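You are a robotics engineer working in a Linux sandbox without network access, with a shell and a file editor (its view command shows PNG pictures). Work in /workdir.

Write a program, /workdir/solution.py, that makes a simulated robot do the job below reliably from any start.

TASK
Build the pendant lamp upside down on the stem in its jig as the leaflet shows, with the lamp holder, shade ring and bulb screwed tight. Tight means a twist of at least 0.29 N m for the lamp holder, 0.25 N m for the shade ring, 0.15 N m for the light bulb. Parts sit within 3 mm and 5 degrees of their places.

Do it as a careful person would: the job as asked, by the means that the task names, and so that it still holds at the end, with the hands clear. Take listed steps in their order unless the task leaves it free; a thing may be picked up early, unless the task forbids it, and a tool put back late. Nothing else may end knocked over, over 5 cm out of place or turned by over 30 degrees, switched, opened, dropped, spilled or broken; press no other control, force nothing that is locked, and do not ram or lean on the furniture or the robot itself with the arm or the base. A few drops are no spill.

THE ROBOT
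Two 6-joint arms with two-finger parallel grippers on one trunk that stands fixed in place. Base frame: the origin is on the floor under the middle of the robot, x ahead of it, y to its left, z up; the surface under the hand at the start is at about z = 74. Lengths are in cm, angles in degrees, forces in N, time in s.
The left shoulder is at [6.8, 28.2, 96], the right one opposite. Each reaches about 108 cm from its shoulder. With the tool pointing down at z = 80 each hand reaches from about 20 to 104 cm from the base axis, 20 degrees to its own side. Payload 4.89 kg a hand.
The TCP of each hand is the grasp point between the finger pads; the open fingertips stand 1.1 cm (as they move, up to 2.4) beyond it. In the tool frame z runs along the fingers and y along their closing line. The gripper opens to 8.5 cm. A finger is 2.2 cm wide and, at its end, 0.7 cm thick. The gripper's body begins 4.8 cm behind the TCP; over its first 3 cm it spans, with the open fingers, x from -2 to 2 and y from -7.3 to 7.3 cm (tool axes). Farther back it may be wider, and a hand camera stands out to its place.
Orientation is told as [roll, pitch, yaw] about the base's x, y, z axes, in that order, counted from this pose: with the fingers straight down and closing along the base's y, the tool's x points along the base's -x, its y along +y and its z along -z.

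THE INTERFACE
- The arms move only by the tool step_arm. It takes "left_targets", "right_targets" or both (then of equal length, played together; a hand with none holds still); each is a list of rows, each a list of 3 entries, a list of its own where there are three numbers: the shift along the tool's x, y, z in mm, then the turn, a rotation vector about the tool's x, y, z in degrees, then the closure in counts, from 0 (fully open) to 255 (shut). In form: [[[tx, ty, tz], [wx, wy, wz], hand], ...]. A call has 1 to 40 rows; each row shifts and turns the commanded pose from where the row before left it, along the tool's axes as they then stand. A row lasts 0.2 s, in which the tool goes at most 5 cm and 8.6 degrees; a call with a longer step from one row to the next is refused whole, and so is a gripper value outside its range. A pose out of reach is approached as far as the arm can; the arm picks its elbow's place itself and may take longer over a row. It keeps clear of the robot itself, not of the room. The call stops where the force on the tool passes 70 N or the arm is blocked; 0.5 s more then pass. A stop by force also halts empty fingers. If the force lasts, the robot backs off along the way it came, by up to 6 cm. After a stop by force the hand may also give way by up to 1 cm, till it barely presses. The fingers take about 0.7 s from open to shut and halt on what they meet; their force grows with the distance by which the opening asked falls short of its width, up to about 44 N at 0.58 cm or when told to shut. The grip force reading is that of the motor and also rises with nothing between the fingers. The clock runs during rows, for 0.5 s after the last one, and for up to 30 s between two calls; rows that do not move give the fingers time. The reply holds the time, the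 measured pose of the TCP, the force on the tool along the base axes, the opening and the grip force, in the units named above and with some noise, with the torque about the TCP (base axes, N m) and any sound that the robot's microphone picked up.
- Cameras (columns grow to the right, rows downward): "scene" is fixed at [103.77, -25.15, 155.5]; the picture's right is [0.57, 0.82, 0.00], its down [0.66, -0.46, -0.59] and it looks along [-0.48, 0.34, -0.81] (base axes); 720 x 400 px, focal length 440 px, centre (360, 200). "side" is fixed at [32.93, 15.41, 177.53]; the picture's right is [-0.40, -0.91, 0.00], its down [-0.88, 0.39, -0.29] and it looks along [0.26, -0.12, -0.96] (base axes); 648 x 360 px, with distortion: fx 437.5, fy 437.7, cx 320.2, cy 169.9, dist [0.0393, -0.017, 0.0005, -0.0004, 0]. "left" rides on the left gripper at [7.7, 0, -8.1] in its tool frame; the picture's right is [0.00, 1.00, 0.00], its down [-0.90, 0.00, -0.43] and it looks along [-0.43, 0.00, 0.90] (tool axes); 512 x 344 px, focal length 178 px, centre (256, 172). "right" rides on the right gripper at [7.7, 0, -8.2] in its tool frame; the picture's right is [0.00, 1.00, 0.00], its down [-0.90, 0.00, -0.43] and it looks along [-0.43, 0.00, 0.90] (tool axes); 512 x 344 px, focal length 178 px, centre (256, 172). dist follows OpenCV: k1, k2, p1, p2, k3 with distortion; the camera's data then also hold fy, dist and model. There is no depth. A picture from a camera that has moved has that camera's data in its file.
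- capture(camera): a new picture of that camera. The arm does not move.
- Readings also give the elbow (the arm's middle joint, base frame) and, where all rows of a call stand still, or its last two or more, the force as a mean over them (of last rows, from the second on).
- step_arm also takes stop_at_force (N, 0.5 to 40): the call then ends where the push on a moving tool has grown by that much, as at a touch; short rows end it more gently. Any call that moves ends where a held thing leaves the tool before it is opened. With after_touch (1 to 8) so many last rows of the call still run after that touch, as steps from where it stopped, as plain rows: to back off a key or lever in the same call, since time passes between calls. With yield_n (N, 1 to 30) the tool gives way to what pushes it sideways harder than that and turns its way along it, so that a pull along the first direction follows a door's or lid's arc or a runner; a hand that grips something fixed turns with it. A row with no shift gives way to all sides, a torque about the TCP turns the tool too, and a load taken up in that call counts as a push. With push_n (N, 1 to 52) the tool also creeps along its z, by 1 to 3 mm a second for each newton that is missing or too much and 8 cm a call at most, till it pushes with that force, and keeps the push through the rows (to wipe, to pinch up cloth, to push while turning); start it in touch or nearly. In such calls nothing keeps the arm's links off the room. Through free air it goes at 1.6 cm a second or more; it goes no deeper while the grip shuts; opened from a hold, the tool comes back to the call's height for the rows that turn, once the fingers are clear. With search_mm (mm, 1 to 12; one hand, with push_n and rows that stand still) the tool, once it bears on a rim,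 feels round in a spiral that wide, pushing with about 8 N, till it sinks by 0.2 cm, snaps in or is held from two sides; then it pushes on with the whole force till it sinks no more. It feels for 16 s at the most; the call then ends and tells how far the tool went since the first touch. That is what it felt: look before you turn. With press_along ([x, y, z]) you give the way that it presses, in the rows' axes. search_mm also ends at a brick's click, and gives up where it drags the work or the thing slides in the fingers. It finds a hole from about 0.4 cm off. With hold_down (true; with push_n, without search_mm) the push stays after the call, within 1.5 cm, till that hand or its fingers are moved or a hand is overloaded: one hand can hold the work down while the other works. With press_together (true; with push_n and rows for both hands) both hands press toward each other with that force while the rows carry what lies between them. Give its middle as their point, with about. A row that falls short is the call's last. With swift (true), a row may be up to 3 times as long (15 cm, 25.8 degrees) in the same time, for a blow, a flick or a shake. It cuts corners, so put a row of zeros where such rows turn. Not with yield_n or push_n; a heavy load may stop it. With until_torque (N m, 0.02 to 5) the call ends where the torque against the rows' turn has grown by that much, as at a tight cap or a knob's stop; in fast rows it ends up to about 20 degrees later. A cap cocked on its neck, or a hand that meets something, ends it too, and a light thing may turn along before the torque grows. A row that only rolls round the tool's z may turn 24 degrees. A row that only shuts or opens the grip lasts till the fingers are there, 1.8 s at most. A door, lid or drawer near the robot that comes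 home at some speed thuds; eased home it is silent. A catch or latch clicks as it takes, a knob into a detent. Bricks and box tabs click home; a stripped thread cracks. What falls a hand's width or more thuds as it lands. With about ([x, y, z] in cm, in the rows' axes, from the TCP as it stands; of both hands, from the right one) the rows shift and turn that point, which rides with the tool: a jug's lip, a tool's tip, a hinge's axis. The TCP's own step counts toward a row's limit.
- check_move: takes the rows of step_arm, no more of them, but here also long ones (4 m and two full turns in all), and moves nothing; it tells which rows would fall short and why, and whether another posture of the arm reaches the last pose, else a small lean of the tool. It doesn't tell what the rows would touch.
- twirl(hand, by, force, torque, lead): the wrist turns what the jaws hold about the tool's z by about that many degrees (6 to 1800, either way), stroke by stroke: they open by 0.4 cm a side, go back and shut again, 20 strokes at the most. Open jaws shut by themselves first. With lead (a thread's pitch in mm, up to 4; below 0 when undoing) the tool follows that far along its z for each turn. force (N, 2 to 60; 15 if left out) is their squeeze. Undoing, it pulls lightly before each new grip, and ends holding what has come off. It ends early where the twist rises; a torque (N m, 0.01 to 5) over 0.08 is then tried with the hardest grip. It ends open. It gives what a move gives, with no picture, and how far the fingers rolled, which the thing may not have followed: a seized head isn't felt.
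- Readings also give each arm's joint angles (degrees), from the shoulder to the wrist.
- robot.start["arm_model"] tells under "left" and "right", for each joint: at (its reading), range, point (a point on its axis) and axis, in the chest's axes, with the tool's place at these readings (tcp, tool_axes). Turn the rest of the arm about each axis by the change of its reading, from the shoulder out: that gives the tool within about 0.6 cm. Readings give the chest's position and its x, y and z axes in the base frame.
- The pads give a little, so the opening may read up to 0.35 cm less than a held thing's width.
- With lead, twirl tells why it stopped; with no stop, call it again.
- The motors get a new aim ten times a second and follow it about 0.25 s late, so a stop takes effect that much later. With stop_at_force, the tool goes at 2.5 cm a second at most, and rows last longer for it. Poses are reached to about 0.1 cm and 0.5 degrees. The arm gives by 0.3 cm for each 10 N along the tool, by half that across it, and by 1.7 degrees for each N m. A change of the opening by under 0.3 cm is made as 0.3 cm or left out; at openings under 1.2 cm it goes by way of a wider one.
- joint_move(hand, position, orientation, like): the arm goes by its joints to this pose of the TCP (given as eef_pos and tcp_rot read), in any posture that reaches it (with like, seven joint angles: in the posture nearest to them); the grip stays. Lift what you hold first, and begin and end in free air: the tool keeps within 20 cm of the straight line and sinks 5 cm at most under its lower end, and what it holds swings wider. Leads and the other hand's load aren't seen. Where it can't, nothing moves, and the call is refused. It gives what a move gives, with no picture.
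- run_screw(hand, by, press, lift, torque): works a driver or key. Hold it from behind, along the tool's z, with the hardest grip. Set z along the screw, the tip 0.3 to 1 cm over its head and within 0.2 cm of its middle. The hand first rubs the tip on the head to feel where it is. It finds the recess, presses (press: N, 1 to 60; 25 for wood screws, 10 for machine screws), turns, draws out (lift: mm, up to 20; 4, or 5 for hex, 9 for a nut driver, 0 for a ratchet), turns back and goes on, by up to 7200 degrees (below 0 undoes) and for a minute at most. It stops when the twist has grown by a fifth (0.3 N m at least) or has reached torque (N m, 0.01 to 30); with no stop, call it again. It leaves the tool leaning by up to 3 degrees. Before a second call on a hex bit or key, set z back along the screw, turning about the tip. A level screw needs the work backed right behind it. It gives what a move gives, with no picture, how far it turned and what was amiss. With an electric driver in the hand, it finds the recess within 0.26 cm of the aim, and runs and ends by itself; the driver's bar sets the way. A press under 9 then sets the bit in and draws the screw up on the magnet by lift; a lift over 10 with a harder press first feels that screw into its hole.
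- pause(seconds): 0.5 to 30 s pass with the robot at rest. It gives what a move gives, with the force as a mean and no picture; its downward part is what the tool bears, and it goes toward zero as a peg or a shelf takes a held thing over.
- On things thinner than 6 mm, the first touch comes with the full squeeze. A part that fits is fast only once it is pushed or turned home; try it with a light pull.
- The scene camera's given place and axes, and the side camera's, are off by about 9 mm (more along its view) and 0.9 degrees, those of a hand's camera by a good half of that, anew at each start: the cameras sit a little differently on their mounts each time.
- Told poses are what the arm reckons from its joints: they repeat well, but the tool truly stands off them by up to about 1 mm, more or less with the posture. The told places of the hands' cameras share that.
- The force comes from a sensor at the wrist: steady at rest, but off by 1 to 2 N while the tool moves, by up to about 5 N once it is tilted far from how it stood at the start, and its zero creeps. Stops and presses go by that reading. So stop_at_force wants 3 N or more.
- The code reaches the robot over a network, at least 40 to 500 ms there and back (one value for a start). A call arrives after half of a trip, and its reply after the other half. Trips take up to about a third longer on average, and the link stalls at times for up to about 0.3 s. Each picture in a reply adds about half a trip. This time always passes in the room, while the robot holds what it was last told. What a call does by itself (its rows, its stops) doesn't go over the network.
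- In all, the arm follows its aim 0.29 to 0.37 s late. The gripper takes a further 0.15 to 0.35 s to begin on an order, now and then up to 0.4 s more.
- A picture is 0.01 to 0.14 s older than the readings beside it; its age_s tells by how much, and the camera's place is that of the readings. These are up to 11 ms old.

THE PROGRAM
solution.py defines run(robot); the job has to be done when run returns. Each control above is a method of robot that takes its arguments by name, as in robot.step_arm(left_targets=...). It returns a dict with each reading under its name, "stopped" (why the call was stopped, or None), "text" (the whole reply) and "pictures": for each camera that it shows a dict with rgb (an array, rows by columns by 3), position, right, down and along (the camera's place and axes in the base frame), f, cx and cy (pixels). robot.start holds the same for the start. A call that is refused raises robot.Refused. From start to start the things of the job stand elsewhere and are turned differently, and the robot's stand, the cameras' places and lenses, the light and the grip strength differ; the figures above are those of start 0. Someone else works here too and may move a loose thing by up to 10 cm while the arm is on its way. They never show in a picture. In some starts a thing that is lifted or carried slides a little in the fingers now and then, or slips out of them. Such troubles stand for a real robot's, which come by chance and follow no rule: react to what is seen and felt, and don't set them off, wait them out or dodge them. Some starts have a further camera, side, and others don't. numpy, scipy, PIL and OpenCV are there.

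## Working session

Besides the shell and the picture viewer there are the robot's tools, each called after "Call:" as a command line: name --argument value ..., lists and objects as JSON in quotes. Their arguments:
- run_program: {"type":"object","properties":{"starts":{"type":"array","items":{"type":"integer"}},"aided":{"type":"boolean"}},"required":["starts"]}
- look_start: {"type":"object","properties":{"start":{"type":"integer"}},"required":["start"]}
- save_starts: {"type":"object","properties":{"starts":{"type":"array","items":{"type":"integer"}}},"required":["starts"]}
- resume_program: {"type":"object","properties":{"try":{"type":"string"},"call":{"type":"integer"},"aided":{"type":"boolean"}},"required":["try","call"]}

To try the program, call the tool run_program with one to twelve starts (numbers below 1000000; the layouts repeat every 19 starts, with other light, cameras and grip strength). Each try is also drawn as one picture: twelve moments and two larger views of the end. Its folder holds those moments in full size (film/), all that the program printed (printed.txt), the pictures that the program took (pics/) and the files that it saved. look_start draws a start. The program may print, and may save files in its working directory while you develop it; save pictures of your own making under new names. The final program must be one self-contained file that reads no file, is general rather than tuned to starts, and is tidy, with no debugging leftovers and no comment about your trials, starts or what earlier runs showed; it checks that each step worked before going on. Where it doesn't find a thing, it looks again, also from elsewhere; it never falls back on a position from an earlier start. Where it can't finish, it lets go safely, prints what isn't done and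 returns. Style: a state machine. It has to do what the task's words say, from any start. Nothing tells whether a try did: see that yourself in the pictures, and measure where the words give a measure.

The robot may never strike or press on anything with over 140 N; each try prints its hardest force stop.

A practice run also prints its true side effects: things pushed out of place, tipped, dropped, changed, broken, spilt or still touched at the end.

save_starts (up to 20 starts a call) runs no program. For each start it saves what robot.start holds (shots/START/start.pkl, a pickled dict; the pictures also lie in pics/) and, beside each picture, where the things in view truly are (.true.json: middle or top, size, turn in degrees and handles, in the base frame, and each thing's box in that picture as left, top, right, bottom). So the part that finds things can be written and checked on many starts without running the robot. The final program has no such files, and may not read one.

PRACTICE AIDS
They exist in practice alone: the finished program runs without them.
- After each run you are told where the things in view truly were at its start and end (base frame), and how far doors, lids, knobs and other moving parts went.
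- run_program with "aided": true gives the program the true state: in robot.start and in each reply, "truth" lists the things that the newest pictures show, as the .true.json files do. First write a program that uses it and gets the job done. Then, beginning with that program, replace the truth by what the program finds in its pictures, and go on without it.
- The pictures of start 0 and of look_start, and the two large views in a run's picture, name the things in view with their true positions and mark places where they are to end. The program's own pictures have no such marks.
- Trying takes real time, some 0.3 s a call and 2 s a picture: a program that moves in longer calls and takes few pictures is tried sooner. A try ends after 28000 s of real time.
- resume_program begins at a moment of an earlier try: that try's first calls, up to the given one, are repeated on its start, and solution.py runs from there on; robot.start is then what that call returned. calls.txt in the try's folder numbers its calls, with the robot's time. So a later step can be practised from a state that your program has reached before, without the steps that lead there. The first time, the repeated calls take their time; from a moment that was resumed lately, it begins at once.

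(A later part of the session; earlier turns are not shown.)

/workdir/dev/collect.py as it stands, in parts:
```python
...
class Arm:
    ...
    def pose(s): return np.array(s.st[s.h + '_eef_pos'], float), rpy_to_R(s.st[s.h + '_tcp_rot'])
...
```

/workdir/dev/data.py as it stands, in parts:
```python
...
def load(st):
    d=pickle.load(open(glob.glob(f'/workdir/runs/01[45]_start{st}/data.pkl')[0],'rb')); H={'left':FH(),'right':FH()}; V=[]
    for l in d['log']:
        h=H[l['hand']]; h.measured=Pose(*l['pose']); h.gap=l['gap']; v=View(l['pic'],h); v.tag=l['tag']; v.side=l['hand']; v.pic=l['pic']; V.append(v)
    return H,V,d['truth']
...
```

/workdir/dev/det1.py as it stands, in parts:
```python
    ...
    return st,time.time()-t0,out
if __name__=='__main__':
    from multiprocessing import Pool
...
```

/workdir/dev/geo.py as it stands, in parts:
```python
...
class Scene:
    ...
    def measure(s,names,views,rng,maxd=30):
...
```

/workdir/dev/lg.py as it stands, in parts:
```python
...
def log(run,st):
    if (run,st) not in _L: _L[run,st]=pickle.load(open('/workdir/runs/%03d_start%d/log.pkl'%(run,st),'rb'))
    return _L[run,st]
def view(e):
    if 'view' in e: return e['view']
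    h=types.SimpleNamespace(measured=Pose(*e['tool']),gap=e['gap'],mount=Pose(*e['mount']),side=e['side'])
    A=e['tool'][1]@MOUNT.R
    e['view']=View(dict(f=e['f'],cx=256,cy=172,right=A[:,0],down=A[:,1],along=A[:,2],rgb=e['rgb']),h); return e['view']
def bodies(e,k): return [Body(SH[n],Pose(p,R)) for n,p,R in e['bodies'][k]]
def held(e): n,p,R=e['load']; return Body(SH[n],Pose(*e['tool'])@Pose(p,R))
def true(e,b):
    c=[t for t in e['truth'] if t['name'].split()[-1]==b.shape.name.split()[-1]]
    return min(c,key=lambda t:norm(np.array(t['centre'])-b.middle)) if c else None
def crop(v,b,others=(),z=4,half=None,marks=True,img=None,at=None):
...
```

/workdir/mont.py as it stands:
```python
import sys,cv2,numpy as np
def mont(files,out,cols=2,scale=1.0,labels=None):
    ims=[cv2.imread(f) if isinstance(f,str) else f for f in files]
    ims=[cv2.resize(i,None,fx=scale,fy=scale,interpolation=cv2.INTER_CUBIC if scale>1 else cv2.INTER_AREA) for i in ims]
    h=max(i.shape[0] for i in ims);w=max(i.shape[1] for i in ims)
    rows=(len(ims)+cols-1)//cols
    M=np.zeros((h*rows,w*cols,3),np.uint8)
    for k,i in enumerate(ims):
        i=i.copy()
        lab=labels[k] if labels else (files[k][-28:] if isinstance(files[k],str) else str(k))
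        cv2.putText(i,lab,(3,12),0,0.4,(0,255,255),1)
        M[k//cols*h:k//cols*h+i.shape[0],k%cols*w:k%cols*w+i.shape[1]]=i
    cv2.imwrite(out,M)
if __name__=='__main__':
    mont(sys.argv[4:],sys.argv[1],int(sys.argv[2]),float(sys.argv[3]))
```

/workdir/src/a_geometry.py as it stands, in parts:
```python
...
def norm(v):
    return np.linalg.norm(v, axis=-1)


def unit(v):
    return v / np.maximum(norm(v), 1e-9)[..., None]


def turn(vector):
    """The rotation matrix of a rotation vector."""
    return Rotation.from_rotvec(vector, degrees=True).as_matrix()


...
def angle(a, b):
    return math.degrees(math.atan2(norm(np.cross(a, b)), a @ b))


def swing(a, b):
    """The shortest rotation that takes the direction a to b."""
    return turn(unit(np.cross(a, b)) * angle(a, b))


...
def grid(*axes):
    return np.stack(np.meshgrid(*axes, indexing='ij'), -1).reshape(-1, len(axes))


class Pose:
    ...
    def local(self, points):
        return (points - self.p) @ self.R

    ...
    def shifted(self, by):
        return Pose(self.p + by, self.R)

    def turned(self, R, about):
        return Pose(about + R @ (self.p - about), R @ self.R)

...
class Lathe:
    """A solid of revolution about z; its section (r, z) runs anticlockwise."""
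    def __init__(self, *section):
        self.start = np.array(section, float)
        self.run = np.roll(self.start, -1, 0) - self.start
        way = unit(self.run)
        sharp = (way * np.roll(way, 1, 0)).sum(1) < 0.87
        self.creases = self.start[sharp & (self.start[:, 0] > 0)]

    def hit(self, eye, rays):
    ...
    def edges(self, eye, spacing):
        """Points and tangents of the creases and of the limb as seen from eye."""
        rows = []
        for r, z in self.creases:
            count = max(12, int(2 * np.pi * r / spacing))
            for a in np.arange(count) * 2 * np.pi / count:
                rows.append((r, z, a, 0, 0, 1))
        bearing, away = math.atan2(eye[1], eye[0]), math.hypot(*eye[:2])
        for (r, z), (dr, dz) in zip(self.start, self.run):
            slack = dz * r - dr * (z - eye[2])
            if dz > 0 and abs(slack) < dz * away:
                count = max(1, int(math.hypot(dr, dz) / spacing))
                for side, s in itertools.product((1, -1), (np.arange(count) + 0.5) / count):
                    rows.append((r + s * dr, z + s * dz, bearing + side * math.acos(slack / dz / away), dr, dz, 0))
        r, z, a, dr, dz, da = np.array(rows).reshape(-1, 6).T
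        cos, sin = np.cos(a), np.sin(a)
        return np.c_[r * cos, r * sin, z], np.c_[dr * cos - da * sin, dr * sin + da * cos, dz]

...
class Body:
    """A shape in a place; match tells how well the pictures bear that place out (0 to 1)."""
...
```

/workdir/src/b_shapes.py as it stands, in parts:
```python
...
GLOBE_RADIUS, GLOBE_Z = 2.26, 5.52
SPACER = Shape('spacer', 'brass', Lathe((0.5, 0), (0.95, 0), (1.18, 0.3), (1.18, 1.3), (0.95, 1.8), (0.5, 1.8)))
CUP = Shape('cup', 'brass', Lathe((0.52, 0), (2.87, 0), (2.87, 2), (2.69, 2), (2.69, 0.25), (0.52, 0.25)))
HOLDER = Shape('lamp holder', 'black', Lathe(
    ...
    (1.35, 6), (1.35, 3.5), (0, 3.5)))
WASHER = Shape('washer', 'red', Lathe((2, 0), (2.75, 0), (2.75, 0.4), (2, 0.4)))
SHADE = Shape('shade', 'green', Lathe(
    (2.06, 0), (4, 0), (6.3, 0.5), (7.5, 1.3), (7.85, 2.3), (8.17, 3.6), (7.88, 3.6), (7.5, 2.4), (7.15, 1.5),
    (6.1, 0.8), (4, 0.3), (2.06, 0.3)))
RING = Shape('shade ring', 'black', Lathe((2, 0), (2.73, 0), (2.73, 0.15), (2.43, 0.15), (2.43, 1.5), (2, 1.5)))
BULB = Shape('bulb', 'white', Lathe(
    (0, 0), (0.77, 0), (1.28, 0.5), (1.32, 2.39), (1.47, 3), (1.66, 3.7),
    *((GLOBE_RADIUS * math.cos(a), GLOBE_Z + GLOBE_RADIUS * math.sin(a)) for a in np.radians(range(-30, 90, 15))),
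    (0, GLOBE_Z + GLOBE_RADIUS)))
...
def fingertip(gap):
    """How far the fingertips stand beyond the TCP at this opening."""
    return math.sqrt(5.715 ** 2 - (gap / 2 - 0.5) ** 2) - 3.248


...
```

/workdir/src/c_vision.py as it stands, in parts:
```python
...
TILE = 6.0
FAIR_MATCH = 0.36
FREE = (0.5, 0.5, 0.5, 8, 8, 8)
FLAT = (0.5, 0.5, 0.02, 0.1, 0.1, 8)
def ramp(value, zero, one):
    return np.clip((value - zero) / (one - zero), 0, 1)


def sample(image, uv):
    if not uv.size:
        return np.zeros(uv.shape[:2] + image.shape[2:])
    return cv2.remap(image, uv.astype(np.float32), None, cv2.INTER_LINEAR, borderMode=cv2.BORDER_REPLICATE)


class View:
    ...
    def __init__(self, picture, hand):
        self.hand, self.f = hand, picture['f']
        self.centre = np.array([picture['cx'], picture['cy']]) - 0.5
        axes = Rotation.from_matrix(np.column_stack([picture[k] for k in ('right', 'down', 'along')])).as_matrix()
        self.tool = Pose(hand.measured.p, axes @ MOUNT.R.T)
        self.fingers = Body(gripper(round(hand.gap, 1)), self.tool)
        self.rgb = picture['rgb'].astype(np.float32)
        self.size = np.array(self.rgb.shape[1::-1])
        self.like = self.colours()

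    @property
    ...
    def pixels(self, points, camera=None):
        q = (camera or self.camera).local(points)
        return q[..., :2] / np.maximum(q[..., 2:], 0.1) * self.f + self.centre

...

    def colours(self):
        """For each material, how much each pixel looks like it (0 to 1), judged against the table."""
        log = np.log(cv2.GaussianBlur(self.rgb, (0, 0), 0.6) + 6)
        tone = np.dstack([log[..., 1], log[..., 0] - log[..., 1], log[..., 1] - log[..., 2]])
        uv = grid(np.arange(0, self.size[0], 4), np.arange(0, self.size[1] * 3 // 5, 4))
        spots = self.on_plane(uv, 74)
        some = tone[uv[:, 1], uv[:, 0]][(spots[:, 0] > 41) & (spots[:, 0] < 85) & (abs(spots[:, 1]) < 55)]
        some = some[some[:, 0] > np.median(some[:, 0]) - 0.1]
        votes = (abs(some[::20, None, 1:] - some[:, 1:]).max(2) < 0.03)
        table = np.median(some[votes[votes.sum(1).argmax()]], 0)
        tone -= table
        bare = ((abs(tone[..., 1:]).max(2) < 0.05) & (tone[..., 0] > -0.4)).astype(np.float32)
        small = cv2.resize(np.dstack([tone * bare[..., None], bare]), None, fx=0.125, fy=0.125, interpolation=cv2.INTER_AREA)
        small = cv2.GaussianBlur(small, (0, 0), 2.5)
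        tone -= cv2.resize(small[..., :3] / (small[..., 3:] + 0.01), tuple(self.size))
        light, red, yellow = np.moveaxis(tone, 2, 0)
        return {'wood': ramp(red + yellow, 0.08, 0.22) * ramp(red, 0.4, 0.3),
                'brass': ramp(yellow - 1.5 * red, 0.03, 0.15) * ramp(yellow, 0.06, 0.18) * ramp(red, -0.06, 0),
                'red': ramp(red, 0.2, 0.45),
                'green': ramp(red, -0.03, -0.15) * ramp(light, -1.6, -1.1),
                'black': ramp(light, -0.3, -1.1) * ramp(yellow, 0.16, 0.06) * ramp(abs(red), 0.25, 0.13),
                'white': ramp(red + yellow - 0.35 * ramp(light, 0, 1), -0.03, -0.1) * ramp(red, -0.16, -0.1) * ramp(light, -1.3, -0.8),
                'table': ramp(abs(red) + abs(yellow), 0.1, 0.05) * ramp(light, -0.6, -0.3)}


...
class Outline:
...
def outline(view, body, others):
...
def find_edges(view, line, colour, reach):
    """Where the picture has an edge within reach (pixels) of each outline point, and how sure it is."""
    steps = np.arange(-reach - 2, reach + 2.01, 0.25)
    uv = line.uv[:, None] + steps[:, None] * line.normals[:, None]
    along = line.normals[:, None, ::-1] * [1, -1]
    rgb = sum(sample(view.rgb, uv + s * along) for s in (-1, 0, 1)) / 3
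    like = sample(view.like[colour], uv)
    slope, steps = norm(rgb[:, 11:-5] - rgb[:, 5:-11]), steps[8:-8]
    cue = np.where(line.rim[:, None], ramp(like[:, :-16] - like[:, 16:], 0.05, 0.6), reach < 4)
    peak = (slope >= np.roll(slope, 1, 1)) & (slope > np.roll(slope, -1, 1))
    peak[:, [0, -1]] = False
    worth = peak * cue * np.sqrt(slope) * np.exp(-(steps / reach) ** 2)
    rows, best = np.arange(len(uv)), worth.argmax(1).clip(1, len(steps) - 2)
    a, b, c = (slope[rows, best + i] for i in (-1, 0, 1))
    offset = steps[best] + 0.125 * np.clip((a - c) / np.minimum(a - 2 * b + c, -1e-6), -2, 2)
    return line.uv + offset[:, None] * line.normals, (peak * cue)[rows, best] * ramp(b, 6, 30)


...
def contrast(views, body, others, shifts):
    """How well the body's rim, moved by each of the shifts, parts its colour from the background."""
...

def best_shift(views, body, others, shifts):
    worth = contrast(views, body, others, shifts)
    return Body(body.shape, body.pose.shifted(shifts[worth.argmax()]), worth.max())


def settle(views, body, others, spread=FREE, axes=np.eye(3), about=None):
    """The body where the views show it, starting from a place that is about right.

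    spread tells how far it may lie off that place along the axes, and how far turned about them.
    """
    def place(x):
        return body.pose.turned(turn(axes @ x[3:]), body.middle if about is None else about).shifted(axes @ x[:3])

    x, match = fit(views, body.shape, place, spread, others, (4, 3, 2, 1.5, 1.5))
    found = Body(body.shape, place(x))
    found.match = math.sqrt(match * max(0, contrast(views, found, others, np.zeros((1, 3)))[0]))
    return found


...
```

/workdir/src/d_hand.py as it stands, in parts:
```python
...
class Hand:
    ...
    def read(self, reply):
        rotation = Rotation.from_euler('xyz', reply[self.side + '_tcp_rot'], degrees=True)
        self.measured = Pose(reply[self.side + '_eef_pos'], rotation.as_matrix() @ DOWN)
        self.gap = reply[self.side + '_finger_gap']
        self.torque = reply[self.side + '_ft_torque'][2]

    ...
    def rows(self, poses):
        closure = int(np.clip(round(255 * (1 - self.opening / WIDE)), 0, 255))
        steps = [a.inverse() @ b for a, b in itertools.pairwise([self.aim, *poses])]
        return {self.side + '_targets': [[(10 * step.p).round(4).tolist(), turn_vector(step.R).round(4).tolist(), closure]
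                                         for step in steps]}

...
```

```bash
cd /workdir; cp -r src src_v1; python3 - <<'E'
p='src/a_geometry.py'; s=open(p).read()
s=s.replace("""        way = unit(self.run)
        sharp = (way * np.roll(way, 1, 0)).sum(1) < 0.87
        self.creases = self.start[sharp & (self.start[:, 0] > 0)]
""","""        self.before = np.roll(self.run, 1, 0)
        self.sharp = (unit(self.run) * unit(self.before)).sum(1) < 0.87
""")
a=s.index("        rows = []\n        for r, z in self.creases:"); b=s.index("        r, z, a, dr, dz, da = np.array(rows)")
s=s[:a]+"""        bearing, away, rows = math.atan2(eye[1], eye[0]), math.hypot(*eye[:2]), []
        for (r, z), (dr, dz), before, sharp in zip(self.start, self.run, self.before, self.sharp):
            round_it = np.linspace(0, 2 * np.pi, max(12, int(2 * np.pi * r / spacing)), endpoint=False)
            this, last = (up * (away * np.cos(round_it) - r) - out * (eye[2] - z) for out, up in ((dr, dz), before))
            rows += [(r, z, bearing + a, 0, 0, 1) for a in round_it[(sharp | (this * last < 0)) & (r > 0)]]
            slack = dz * r - dr * (z - eye[2])
            if dz > 0 and abs(slack) < dz * away:
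                count = max(1, int(math.hypot(dr, dz) / spacing))
                for side, s in itertools.product((1, -1), (np.arange(count) + 0.5) / count):
                    rows.append((r + s * dr, z + s * dz, bearing + side * math.acos(slack / dz / away), dr, dz, 0))
"""+s[b:]
open(p,'w').write(s)
p='src/b_shapes.py'; s=open(p).read()
s=s.replace("Lathe((0.5, 0), (0.95, 0), (1.18, 0.3), (1.18, 1.3), (0.95, 1.8), (0.5, 1.8))","Lathe((0.5, 0), (0.95, 0), (1.12, 0.35), (1.18, 0.9), (1.12, 1.45), (0.95, 1.8), (0.5, 1.8))")
s=s.replace("Lathe((0.52, 0), (2.87, 0), (2.87, 2), (2.69, 2), (2.69, 0.25), (0.52, 0.25))","Lathe((0.52, 0), (2.55, 0), (2.8, 0.2), (2.87, 0.45), (2.87, 2), (2.71, 2), (2.71, 0.45), (2.55, 0.22), (0.52, 0.22))")
s=s.replace("Lathe((2, 0), (2.75, 0), (2.75, 0.4), (2, 0.4))","Lathe((2, 0.06), (2.4, 0), (2.75, 0.06), (2.75, 0.34), (2.4, 0.4), (2, 0.34))")
open(p,'w').write(s)
E
cat > dev/t1.py <<'E'
from lg import *
ims=[];lab=[]
for st,idx in ((41,(62,63)),(45,(57,)),(40,(48,49)),(43,(53,)),(42,(36,)),(38,(23,18,33,42,43))):
    L=log(18,st)
    for i in idx:
        e=L[i]; v=view(e); b=held(e); t=true(e,b)
        if st==42: b=Body(CUP,b.pose.turned(turn(X*180),b.middle))
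        if st in(42,41,45): b=Body(b.shape,b.pose.turned(swing(b.pose.axis,Z) if st!=42 else np.eye(3),b.middle).shifted(t['centre']-b.middle))
        ims+=[crop(v,b)]; lab+=['%d/%d'%(st,i)]
mont(ims,'/workdir/v/a.png',4,0.9,lab)
E
cd dev; python3 t1.py; python3 t2.py | grep -vE "holder|ring"
```

```text
('cup', 0.52, np.float64(0.0)) 296 -> [0.53 0.05] rms 0.43
('cup', 0.52, np.float64(0.22)) 570 -> [0.48 0.21] rms 0.44
('cup', 2.55, np.float64(0.0)) 83 -> [ 2.5  -0.03] rms 0.33
('cup', 2.55, np.float64(0.22)) 1510 -> [2.51 0.31] rms 0.38
('cup', 2.71, np.float64(0.45)) 1380 -> [2.74 0.52] rms 0.40
('cup', 2.71, np.float64(2.0)) 2425 -> [2.73 2.02] rms 0.61
('cup', 2.8, np.float64(0.2)) 679 -> [2.86 0.36] rms 0.50
('cup', 2.83, np.float64(0.32)) 70 -> [2.84 0.32] rms 0.35
('cup', 2.87, np.float64(0.45)) 305 -> [2.81 0.14] rms 0.51
('cup', 2.87, np.float64(2.0)) 2705 -> [2.88 2.03] rms 0.48
('spacer', 0.5, np.float64(1.8)) 488 -> [0.51 1.86] rms 0.48
('spacer', 0.95, np.float64(0.0)) 103 -> [1.01 0.17] rms 0.55
('spacer', 0.95, np.float64(1.8)) 686 -> [0.95 1.85] rms 0.58
('spacer', 1.12, np.float64(0.35)) 238 -> [1.09 0.24] rms 0.43
('spacer', 1.12, np.float64(1.45)) 85 -> [1.16 1.37] rms 0.32
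('washer', 2.0, np.float64(0.06)) 1506 -> [2.02 0.12] rms 0.44
('washer', 2.0, np.float64(0.34)) 2683 -> [1.97 0.32] rms 0.66
('washer', 2.75, np.float64(0.06)) 1509 -> [2.73 0.08] rms 0.50
('washer', 2.75, np.float64(0.2)) 88 -> [2.74 0.2 ] rms 0.58
('washer', 2.75, np.float64(0.34)) 3387 -> [2.77 0.32] rms 0.54
[{'name': 'brass spacer', 'centre': [61.9, -5.0, 79.5], 'size': [2.4, 2.4, 1.8], 'yaw': -117.0, 'tilt': 0, 'foot_top_z': [78.6, 80.4]}, {'name': 'brass cup', 'centre': [47.0, 5.7, 75.0], 'size': [5.8, 5.8, 2.0], 'yaw': 159.0, 'tilt': 0, 'foot_top_z': [74.0, 76.0]}, {'name': 'fibre washer', 'centre': [63.6, -24.9, 74.2], 'size': [5.5, 5.5, 0.4], 'yaw': -114.0, 'tilt': 0, 'foot_top_z': [74.0, 74.4]}]
```

View /workdir/v/a.png

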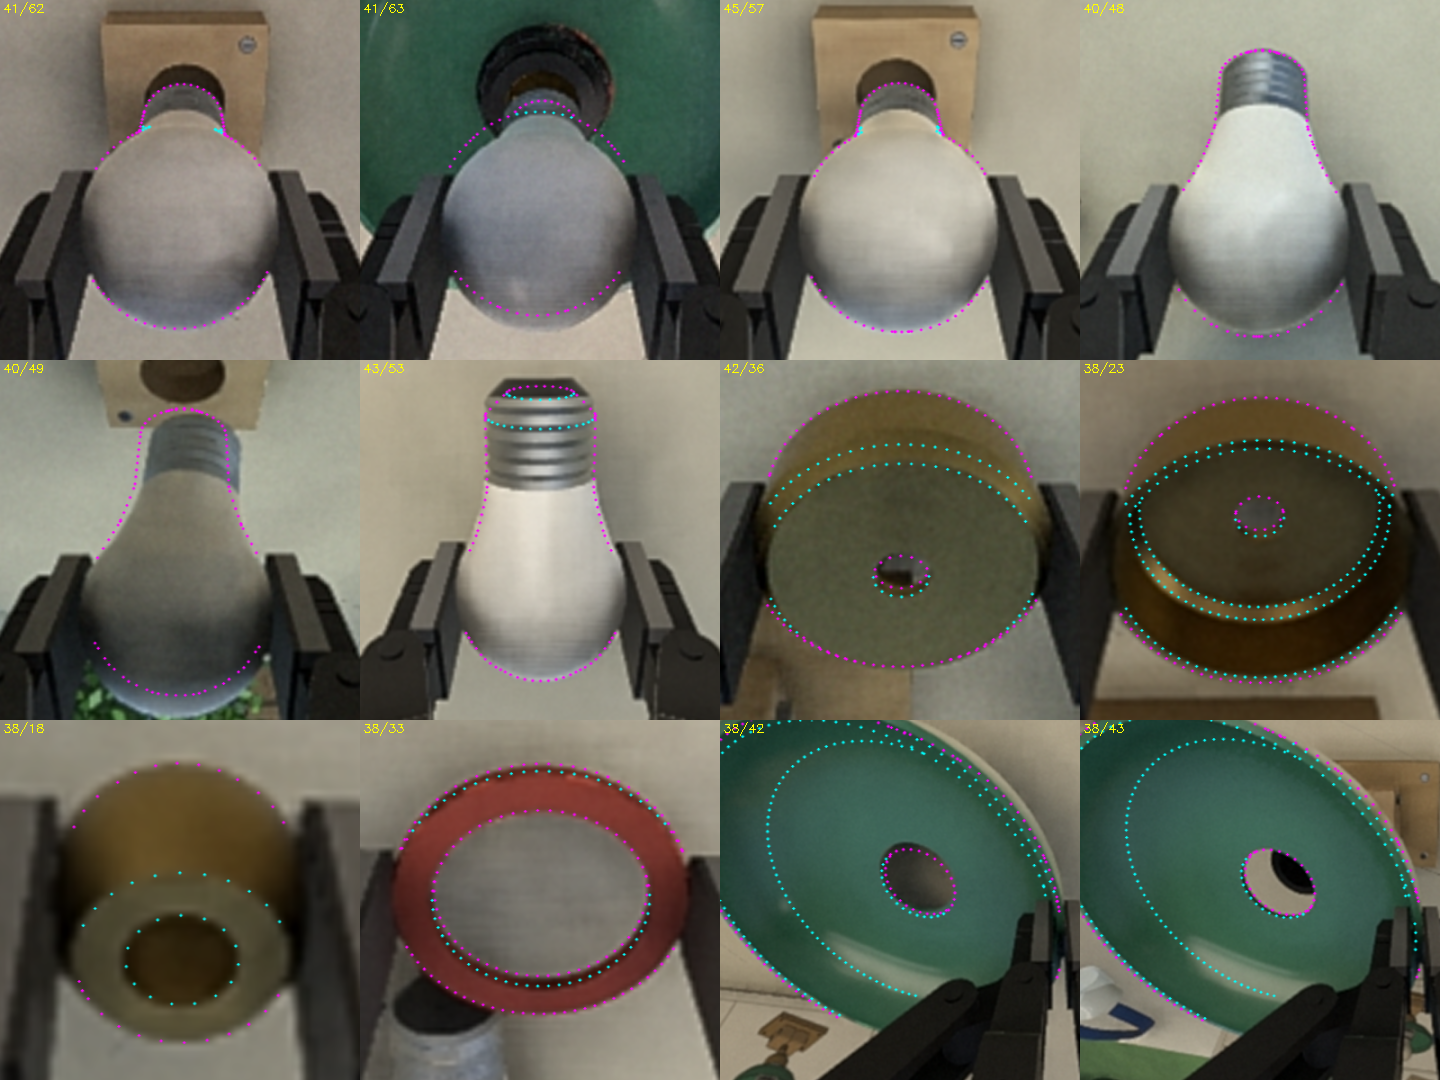

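```bash
cd /workdir; python3 - <<'E'
p='src/b_shapes.py'; s=open(p).read()
s=s.replace("(0.52, 0), (2.55, 0), (2.8, 0.2), (2.87, 0.45), (2.87, 2), (2.71, 2), (2.71, 0.45), (2.55, 0.22), (0.52, 0.22)","(0.52, 0), (2.52, 0), (2.87, 0.33), (2.87, 2), (2.72, 2), (2.72, 0.5), (2.5, 0.25), (0.52, 0.22)")
s=s.replace("(7.5, 2.4), (7.15, 1.5),\n    (6.1, 0.8)","(7.5, 2.4), (7.05, 1.5),\n    (6.1, 0.8)")
open(p,'w').write(s)
p='src/c_vision.py'; s=open(p).read()
s=s.replace("""        self.like = self.colours()
""","""        self.like, self.slopes = self.colours(), self.gradients()
""")
s=s.replace("""    def colours(self):""","""    def gradients(self):
        \"\"\"For each pixel, the direction of the edge near it (as cosine and sine of twice its angle) times its strength.\"\"\"
        log = np.log(cv2.GaussianBlur(self.rgb, (0, 0), 0.7) + 40)
        du, dv = (cv2.Sobel(log, cv2.CV_32F, *order) / 8 for order in ((1, 0), (0, 1)))
        edge = cv2.GaussianBlur(np.dstack([(du * du - dv * dv).sum(2), (2 * du * dv).sum(2)]), (0, 0), 0.7)
        return edge / (norm(edge)[..., None] + 0.03 ** 2)

    def colours(self):""")
s=s.replace("""def best_shift(views, body, others, shifts):
    worth = contrast(views, body, others, shifts)
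""","""def edginess(views, body, others, shifts):
    \"\"\"How well the body's edges, moved by each of the shifts, lie on edges of whatever colour.\"\"\"
    total, count = np.zeros(len(shifts)), 0
    for view in views:
        line = outline(view, body, others)
        u, v = line.normals.T
        edges = sample(view.slopes, view.pixels(body.pose(line.points) + shifts[:, None]))
        total += edges[..., 0] @ (u * u - v * v) + edges[..., 1] @ (2 * u * v)
        count += len(u)
    return total / (count + 8)


def best_shift(views, body, others, shifts, measure=contrast):
    worth = measure(views, body, others, shifts)
""")
s=s.replace("""    cue = np.where(line.rim[:, None], ramp(like[:, :-16] - like[:, 16:], 0.05, 0.6), reach < 4)
""","""    cue = np.where(line.rim[:, None], ramp(like[:, :-16] - like[:, 16:], 0.05, 0.6), reach < 4)
    cue = np.maximum(cue, PLAIN[0] * (reach < 4))
""")
s=s.replace("FAIR_MATCH = 0.36","FAIR_MATCH = 0.36\nPLAIN = [0.0]")
s=s.replace("""def settle(views, body, others, spread=FREE, axes=np.eye(3), about=None):""","""def settle(views, body, others, spread=FREE, axes=np.eye(3), about=None, reaches=(4, 3, 2, 1.5, 1.5)):""")
s=s.replace("others, (4, 3, 2, 1.5, 1.5))","others, reaches)")
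s=s.replace("""    found = Body(body.shape, place(x))
""","""    found = Body(body.shape, place(x))
    found.share = match
""")
open(p,'w').write(s)
E
cat > dev/t4.py <<'E'
from lg import *
import collections,time
def cases():
    for st in range(38,50):
        L=log(18,st); ax=None
        for i,e in enumerate(L):
            if not e['load']: continue
            b=held(e); t=true(e,b); v=view(e)
            if t is None or t['tilt']==180: continue
            if e['state']=='pick':
                u=Z if t['tilt']<3 else b.pose.axis; ax=v.tool.R.T@u
            u=v.tool.R@ax
            if abs(angle(u,Z)-t['tilt'])>2: print('skip',st,i,b.shape.name); continue
            yield st,i,e,v,Body(b.shape,b.pose.turned(swing(b.pose.axis,u),b.middle).shifted(t['centre']-b.middle))
O=np.zeros((1,3))
def estimate(v,held,others,gap):
    axes,pads=v.tool.R,v.tool(Z*(fingertip(gap)-0.8))
    sh=held.shape
    if sh is BULB: pads=held.pose(GLOBE_Z*Z)
    across=np.arange(-0.9,0.91,0.15); shifts=grid(across,[0],across)@axes.T
    third=np.cross(axes[:,1],held.pose.axis)
    G=[]
    for a,c in itertools.product((0,-6,6,-12,12,-20,20),(0,-6,6) if sh is BULB else (0,)):
        G.append(best_shift([v],Body(sh,held.pose.turned(turn(axes[:,1]*a+third*c),pads)),others,shifts,edginess))
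    spread=(0.3,0.2,0.3,3,5,3) if sh is SHADE else (0.3,0.03,0.3,5,5,5) if sh is BULB else (0.3,0.03,0.3,0.5,5,0.5)
    G=[held]+sorted(G,key=lambda b:-b.match)[:3]
    F=[settle([v],g,others,spread,axes,pads,(3,2,1.5,1.5)) for g in G]
    for f in F:
        f.e=edginess([v],f,others,O)[0]
        f.size=np.hypot(norm(f.pose(held.pose.local(pads))-pads)/0.5,angle(f.pose.axis,held.pose.axis)/10)
    return F
if __name__=='__main__':
    PLAIN[0]=float(sys.argv[1]); rng=np.random.default_rng(0); out=[]
    for st,i,e,v,b in cases():
        others=bodies(e,'built'); axes=v.tool.R; pads=v.tool(Z*(fingertip(e['gap'])-0.8))
        for slide in (0,1):
            d=rng.uniform(-1,1,4)*([0.5,0.5,8,5] if slide else [0.05,0.05,0.5,0.5])
            third=np.cross(axes[:,1],b.pose.axis)*(b.shape is BULB)
            a=Body(b.shape,b.pose.turned(turn(axes[:,1]*d[2]+third*d[3]),b.pose(GLOBE_Z*Z) if b.shape is BULB else pads).shifted(axes@[d[0],0,d[1]]))
            still=settle([v],a,others,(0.01,)*3+(0.05,)*3,axes,pads,(1.5,)); still.e=edginess([v],a,others,O)[0]; still.size=0
            F=[still]+estimate(v,a,others,e['gap'])
            out.append((st,i,b.shape.name,slide,[(f.share,f.e,f.size,norm(np.cross(f.pose.p-b.pose.p,b.pose.axis)),(f.pose.p-b.pose.p)@b.pose.axis,angle(f.pose.axis,b.pose.axis)) for f in F]))
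    pickle.dump(out,open('t4_%s.pkl'%sys.argv[1],'wb'))
E
cd dev; export OMP_NUM_THREADS=1; (time python3 t4.py 0.4) 2>&1 | tail -12 & python3 t4.py 1.0 >/dev/null; wait
cat > t5.py <<'E'
import pickle,sys,numpy as np,collections
np.set_printoptions(suppress=True,precision=2,linewidth=200)
for f in sys.argv[1:]:
  out=pickle.load(open(f,'rb'))
  for ws,we,pen,bonus in ((1,0,0.03,0.08),(0,1,0.03,0.05),(.5,.5,0.03,0.06)):
    print(f,ws,we,pen,bonus); R=collections.defaultdict(list)
    for st,i,n,slide,F in out:
        F=np.array(F); sc=ws*F[:,0]+we*F[:,1]-pen*F[:,2]; sc[0]+=bonus; k=sc.argmax(); R[n,slide].append((*abs(F[k,3:]),k>0,F[k,0],F[k,1]))
    for n in sorted({k[0] for k in R}):
        print('  %-11s'%n,*['| %s p50 %s p95 %s moved %.2f'%('slid' if s else 'none',np.median(a[:,:3],0),np.percentile(a[:,:3],95,axis=0),a[:,3].mean()) for s in (0,1) for a in [np.array(R[n,s])]], 'min',np.array(R[n,0])[:,4:].min(0))
E
python3 t5.py t4_0.4.pkl t4_1.0.pkl
```

```text
Shell command timed out.
Tool interaction exceeded 880.0 seconds.
```

```bash

```

```text
(no output)
```

```bash
ps aux | grep -i python | head; cd /workdir; ls; ls dev src runs; wc -l src/*.py; cat build.sh
```

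```text
agent     3937  0.0  0.0   4320  2808 ?        S    18:25   0:00 grep -i python
build.sh
dev
mont.py
pics
runs
shots
solution.py
src
src_v1
start0
v
dev:
ba.py
cal0.pkl
cal1.pkl
cal1.py
collect.py
data.py
debug.py
det1.py
fit0.py
fit1.py
fit2.py
fit3.py
fit4.py
geo.py
jigy.py
lg.py
lib0.py
lib1.py
like.py
loads.py
ortho0.py
par0.pkl
par1.pkl
par3.pkl
showlog.py
stats.py
stats2.py
t1.py
t2.py
t3.py
t4.py
tones.pkl

runs:
002_start0
003_start0
004_start0
005_start0
006_start0
007_start0
008_start0
009_start0
010_start0
011_start0
012_start0
013_start0
014_start19
014_start20
014_start21
014_start22
014_start23
014_start24
014_start25
014_start26
014_start27
014_start28
014_start29
014_start30
015_start31
015_start32
015_start33
015_start34
015_start35
015_start36
015_start37
016_start0
017_start0
018_start38
018_start39
018_start40
018_start41
018_start42
018_start43
018_start44
018_start45
018_start46
018_start47
018_start48
018_start49

src:
a_geometry.py
b_shapes.py
c_vision.py
d_hand.py
e_plan.py
f_job.py
  221 src/a_geometry.py
   67 src/b_shapes.py
  236 src/c_vision.py
  112 src/d_hand.py
  121 src/e_plan.py
  414 src/f_job.py
 1171 total
#!/bin/bash
# build.sh [debug]
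cd /workdir; cat src/[a-f]_*.py > solution.py
[ "$1" = debug ] && cat dev/debug.py >> solution.py
python3 -c "import solution" && wc -l solution.py
```

```bash
cd /workdir; cat src/a_geometry.py src/b_shapes.py
```

```text
"""Builds the pendant lamp upside down on the stem in its jig.

Lengths are in cm, angles in degrees, forces in N and torques in N m.
"""
import itertools
import math
from dataclasses import dataclass
from enum import Enum, auto
from functools import lru_cache

import cv2
import numpy as np
from scipy.spatial.transform import Rotation

# ------------------------------------------------------------------ geometry

X, Y, Z = np.eye(3)


def norm(v):
    return np.linalg.norm(v, axis=-1)


def unit(v):
    return v / np.maximum(norm(v), 1e-9)[..., None]


def turn(vector):
    """The rotation matrix of a rotation vector."""
    return Rotation.from_rotvec(vector, degrees=True).as_matrix()


def turn_vector(R):
    return Rotation.from_matrix(R).as_rotvec(degrees=True)


def angle(a, b):
    return math.degrees(math.atan2(norm(np.cross(a, b)), a @ b))


def swing(a, b):
    """The shortest rotation that takes the direction a to b."""
    return turn(unit(np.cross(a, b)) * angle(a, b))


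def heading(degrees):
    return turn(Z * degrees) @ X


def grid(*axes):
    return np.stack(np.meshgrid(*axes, indexing='ij'), -1).reshape(-1, len(axes))


class Pose:
    """A frame: its origin p and, as the columns of R, its axes."""

    def __init__(self, p=(0, 0, 0), R=np.eye(3)):
        self.p, self.R = np.array(p, float), R

    def __call__(self, points):
        return np.asarray(points) @ self.R.T + self.p

    def __matmul__(self, other):
        return Pose(self(other.p), self.R @ other.R)

    def local(self, points):
        return (points - self.p) @ self.R

    def inverse(self):
        return Pose(-self.p @ self.R, self.R.T)

    def shifted(self, by):
        return Pose(self.p + by, self.R)

    def turned(self, R, about):
        return Pose(about + R @ (self.p - about), R @ self.R)

    @property
    def axis(self):
        return self.R[:, 2]


class Lathe:
    """A solid of revolution about z; its section (r, z) runs anticlockwise."""

    def __init__(self, *section):
        self.start = np.array(section, float)
        self.run = np.roll(self.start, -1, 0) - self.start
        self.before = np.roll(self.run, 1, 0)
        self.sharp = (unit(self.run) * unit(self.before)).sum(1) < 0.87

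    def hit(self, eye, rays):
        """How far each ray from eye goes before it meets the solid."""
        (r, z), (dr, dz) = self.start.T, self.run.T
        rise = np.where(abs(rays[:, 2:]) < 1e-6, 1e-6, rays[:, 2:])
        t0, dt = (z - eye[2]) / rise, dz / rise
        flat, out = (rays[:, :2] ** 2).sum(1)[:, None], (rays[:, :2] @ eye[:2])[:, None]
        a = flat * dt ** 2 - dr ** 2
        b = (out + flat * t0) * dt - r * dr
        c = eye[:2] @ eye[:2] + (2 * out + flat * t0) * t0 - r ** 2
        with np.errstate(invalid='ignore', divide='ignore'):
            s = (-b + np.sqrt(b * b - a * c) * np.array([1, -1])[:, None, None]) / a
            t = t0 + s * dt
        return np.where((s >= 0) & (s <= 1) & (t > 0), t, np.inf).min((0, 2))

    def edges(self, eye, spacing):
        """Points and tangents of the creases and of the limb as seen from eye."""
        bearing, away, rows = math.atan2(eye[1], eye[0]), math.hypot(*eye[:2]), []
        for (r, z), (dr, dz), before, sharp in zip(self.start, self.run, self.before, self.sharp):
            round_it = np.linspace(0, 2 * np.pi, max(12, int(2 * np.pi * r / spacing)), endpoint=False)
            this, last = (up * (away * np.cos(round_it) - r) - out * (eye[2] - z) for out, up in ((dr, dz), before))
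            rows += [(r, z, bearing + a, 0, 0, 1) for a in round_it[(sharp | (this * last < 0)) & (r > 0)]]
            slack = dz * r - dr * (z - eye[2])
            if dz > 0 and abs(slack) < dz * away:
                count = max(1, int(math.hypot(dr, dz) / spacing))
                for side, s in itertools.product((1, -1), (np.arange(count) + 0.5) / count):
                    rows.append((r + s * dr, z + s * dz, bearing + side * math.acos(slack / dz / away), dr, dz, 0))
        r, z, a, dr, dz, da = np.array(rows).reshape(-1, 6).T
        cos, sin = np.cos(a), np.sin(a)
        return np.c_[r * cos, r * sin, z], np.c_[dr * cos - da * sin, dr * sin + da * cos, dz]

    def distance(self, points):
        """Signed distance from the surface."""
        q = np.c_[norm(points[:, :2]), points[:, 2]][:, None] - self.start
        s = np.clip((q * self.run).sum(2) / (self.run ** 2).sum(1), 0, 1)
        gap = norm(q - s[..., None] * self.run).min(1)
        dr, dz = self.run.T
        crossed = ((q[..., 1] < 0) != (q[..., 1] < dz)) & ((q[..., 0] * dz < q[..., 1] * dr) == (dz > 0))
        return np.where(crossed.sum(1) % 2, -gap, gap)

    def skin(self, spacing):
        """Points spread over the surface."""
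        rings = []
        for start, run in zip(self.start, self.run):
            for s in np.arange(0, 1, 1 / math.ceil(norm(run) / spacing)):
                r, z = start + s * run
                a = np.linspace(0, 2 * np.pi, math.ceil(2 * np.pi * r / spacing) + 1, endpoint=False)
                rings.append(np.c_[r * np.cos(a), r * np.sin(a), np.full(len(a), z)])
        return np.concatenate(rings)


class Box:
    """A block, given by its spans along x, y and z."""

    def __init__(self, *spans):
        self.low, self.high = np.sort(np.array(spans, float), 1).T

    def hit(self, eye, rays):
        rays = np.where(abs(rays) < 1e-9, 1e-9, rays)
        a, b = (self.low - eye) / rays, (self.high - eye) / rays
        near, far = np.minimum(a, b).max(1), np.maximum(a, b).min(1)
        return np.where((near <= far) & (near > 0), near, np.inf)

    def edges(self, eye, spacing):
        size, shares, tangents = self.high - self.low, [], []
        for axis, corner in itertools.product(range(3), itertools.product((0, 1), repeat=2)):
            count = max(1, int(size[axis] / spacing))
            shares += [np.insert(np.array(corner, float), axis, (i + 1) / (count + 1)) for i in range(count)]
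            tangents += [np.eye(3)[axis]] * count
        return self.low + np.array(shares) * size, np.array(tangents)

    def distance(self, points):
        q = np.maximum(self.low - points, points - self.high)
        return norm(np.maximum(q, 0)) + np.minimum(q.max(1), 0)

    def skin(self, spacing):
        points = grid(*(np.linspace(a, b, math.ceil((b - a) / spacing) + 1) for a, b in zip(self.low, self.high)))
        return points[self.distance(points) > -1e-6]


class Shape:
    """Solids that are fixed to each other."""

    def __init__(self, name, colour, *solids):
        self.name, self.colour, self.solids = name, colour, solids
        self.skin = np.concatenate([solid.skin(0.8) for solid in solids])
        self.middle = (self.skin.min(0) + self.skin.max(0)) / 2
        self.reach = norm(self.skin - self.middle).max()
        self.radius, self.height = norm(self.skin[:, :2]).max(), self.skin[:, 2].max()


@dataclass(eq=False)
class Body:
    """A shape in a place; match tells how well the pictures bear that place out (0 to 1)."""
    shape: Shape
    pose: Pose
    match: float = 1.0

    @property
    def middle(self):
        return self.pose(self.shape.middle)

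    @property
    def skin(self):
        return self.pose(self.shape.skin)

    def hit(self, eye, rays):
        depth = np.full(len(rays), np.inf)
        near = norm(np.cross(rays, self.middle - eye)) < self.shape.reach + 0.1
        if near.any():
            eye, rays = self.pose.local(eye), rays[near] @ self.pose.R
            depth[near] = np.min([solid.hit(eye, rays) for solid in self.shape.solids], 0)
        return depth

    def distance(self, points, enough=3.0):
        """The signed distance of each point from the body, as far as it is under enough."""
        gaps = np.full(len(points), enough)
        near = norm(points - self.middle) < self.shape.reach + enough
        if near.any():
            points = self.pose.local(points[near])
            gaps[near] = np.min([gaps[near]] + [solid.distance(points) for solid in self.shape.solids], 0)
        return gaps

    def overlaps(self, other):
        return norm(self.middle - other.middle) < 1.5 or np.mean(other.distance(self.skin) < -0.2) > 0.15


def lay(shape, R, spot):
    """The shape, turned by R, resting on the level of the spot with its middle over it."""
    return Body(shape, Pose(spot - R @ shape.middle * [1, 1, 0] - (shape.skin @ R[2]).min() * Z, R))


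# -------------------------------------------------------------------- things

GLOBE_RADIUS, GLOBE_Z = 2.26, 5.52
SPACER = Shape('spacer', 'brass', Lathe((0.5, 0), (0.95, 0), (1.12, 0.35), (1.18, 0.9), (1.12, 1.45), (0.95, 1.8), (0.5, 1.8)))
CUP = Shape('cup', 'brass', Lathe((0.52, 0), (2.52, 0), (2.87, 0.33), (2.87, 2), (2.72, 2), (2.72, 0.5), (2.5, 0.25), (0.52, 0.22)))
HOLDER = Shape('lamp holder', 'black', Lathe(
    (0, 0), (1.56, 0), (1.56, 1.2), (2.1, 1.3), (2.1, 2), (2.59, 2), (2.59, 2.3), (1.93, 2.3), (1.93, 6),
    (1.35, 6), (1.35, 3.5), (0, 3.5)))
WASHER = Shape('washer', 'red', Lathe((2, 0.06), (2.4, 0), (2.75, 0.06), (2.75, 0.34), (2.4, 0.4), (2, 0.34)))
SHADE = Shape('shade', 'green', Lathe(
    (2.06, 0), (4, 0), (6.3, 0.5), (7.5, 1.3), (7.85, 2.3), (8.17, 3.6), (7.88, 3.6), (7.5, 2.4), (7.05, 1.5),
    (6.1, 0.8), (4, 0.3), (2.06, 0.3)))
RING = Shape('shade ring', 'black', Lathe((2, 0), (2.73, 0), (2.73, 0.15), (2.43, 0.15), (2.43, 1.5), (2, 1.5)))
BULB = Shape('bulb', 'white', Lathe(
    (0, 0), (0.77, 0), (1.28, 0.5), (1.32, 2.39), (1.47, 3), (1.66, 3.7),
    *((GLOBE_RADIUS * math.cos(a), GLOBE_Z + GLOBE_RADIUS * math.sin(a)) for a in np.radians(range(-30, 90, 15))),
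    (0, GLOBE_Z + GLOBE_RADIUS)))
JIG = Shape('jig', 'wood', Box((-5, 5), (-7.5, 7.5), (0, 1.15)),
            Box((-2.96, 2.96), (0.32, 3.86), (1.15, 3.7)), Box((-2.96, 2.96), (-0.32, -3.86), (1.15, 3.7)),
            Lathe((0, 3.9), (0.98, 3.9), (0.98, 4.6), (0.47, 4.6), (0.47, 7.55), (0, 7.55)))
STAND = Shape('bulb stand', 'wood', Box((-2.78, 2.78), (-2.78, 2.78), (0, 1.75)))
RAILS = Shape('rails', 'wood', Box((1.04, 1.79), (-8.5, 8.5), (0, 0.8)), Box((-1.04, -1.79), (-8.5, 8.5), (0, 0.8)))

BULB_LYING = turn(Y * 79.7)
BULB_IN_STAND = 0.45
STAND_HOLE_TOP = 1.75

# For a grip from above: the width, and the height of the fingertips over the part's foot.
GRIPS = {SPACER: (2.37, 0.3), CUP: (5.76, 0.5), HOLDER: (3.8, 3.8), WASHER: (5.47, 0.05), RING: (4.75, 0.45),
         BULB: (4.48, GLOBE_Z - 1.15), SHADE: (0.45, 2.2)}
SHADE_WALL, SHADE_WALL_LEAN = 7.78, 10


@dataclass(frozen=True)
class Step:
    """A line of the leaflet. The heights are those of the part's foot over the table."""
    shape: Shape
    entry: float        # where it meets the stem or the holder
    lands: float        # how far it slides on by itself
    seat: float         # where it ends
    torque: float = 0   # what it is tightened to: about half as much again as counts as tight


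STEPS = (Step(SPACER, 7.55, 4.6, 4.6), Step(CUP, 7.55, 6.4, 6.4), Step(HOLDER, 7.55, 7.2, 6.7, 0.45),
         Step(WASHER, 12.7, 9.05, 9.05), Step(SHADE, 12.7, 9.45, 9.45), Step(WASHER, 12.7, 9.78, 9.78),
         Step(RING, 12.7, 11.2, 10.18, 0.39), Step(BULB, 12.7, 11.85, 10.72, 0.23))


def fingertip(gap):
    """How far the fingertips stand beyond the TCP at this opening."""
    return math.sqrt(5.715 ** 2 - (gap / 2 - 0.5) ** 2) - 3.248


@lru_cache(maxsize=None)
def gripper(gap):
    """The hand at this opening, in the tool frame."""
    tip, pad = fingertip(gap), gap / 2
    solids = [Lathe((0, -30), (4.5, -30), (4.5, -14), (3.8, -13), (3.8, -8), (2.5, -6.3), (0, -6.3)),
              Box((4, 10.5), (-2.6, 2.6), (-12.5, -8.9))]
    for side in (1, -1):
        solids += [Box((-1.1, 1.1), (side * pad, side * (pad + 0.75)), (tip - 3.8, tip)),
                   Box((-1.4, 1.4), (side * (pad + 0.3), side * (pad + 1.6)), (tip - 4.2, tip - 2.4)),
                   Box((-2, 2), (side * pad, side * (pad + 3.1)), (tip - 6, tip - 3.9)),
                   Box((-2, 2), (side * 1.0, side * (pad * 0.6 + 4.6)), (-9.5, tip - 6))]
    return Shape('gripper', 'black', *solids)
```

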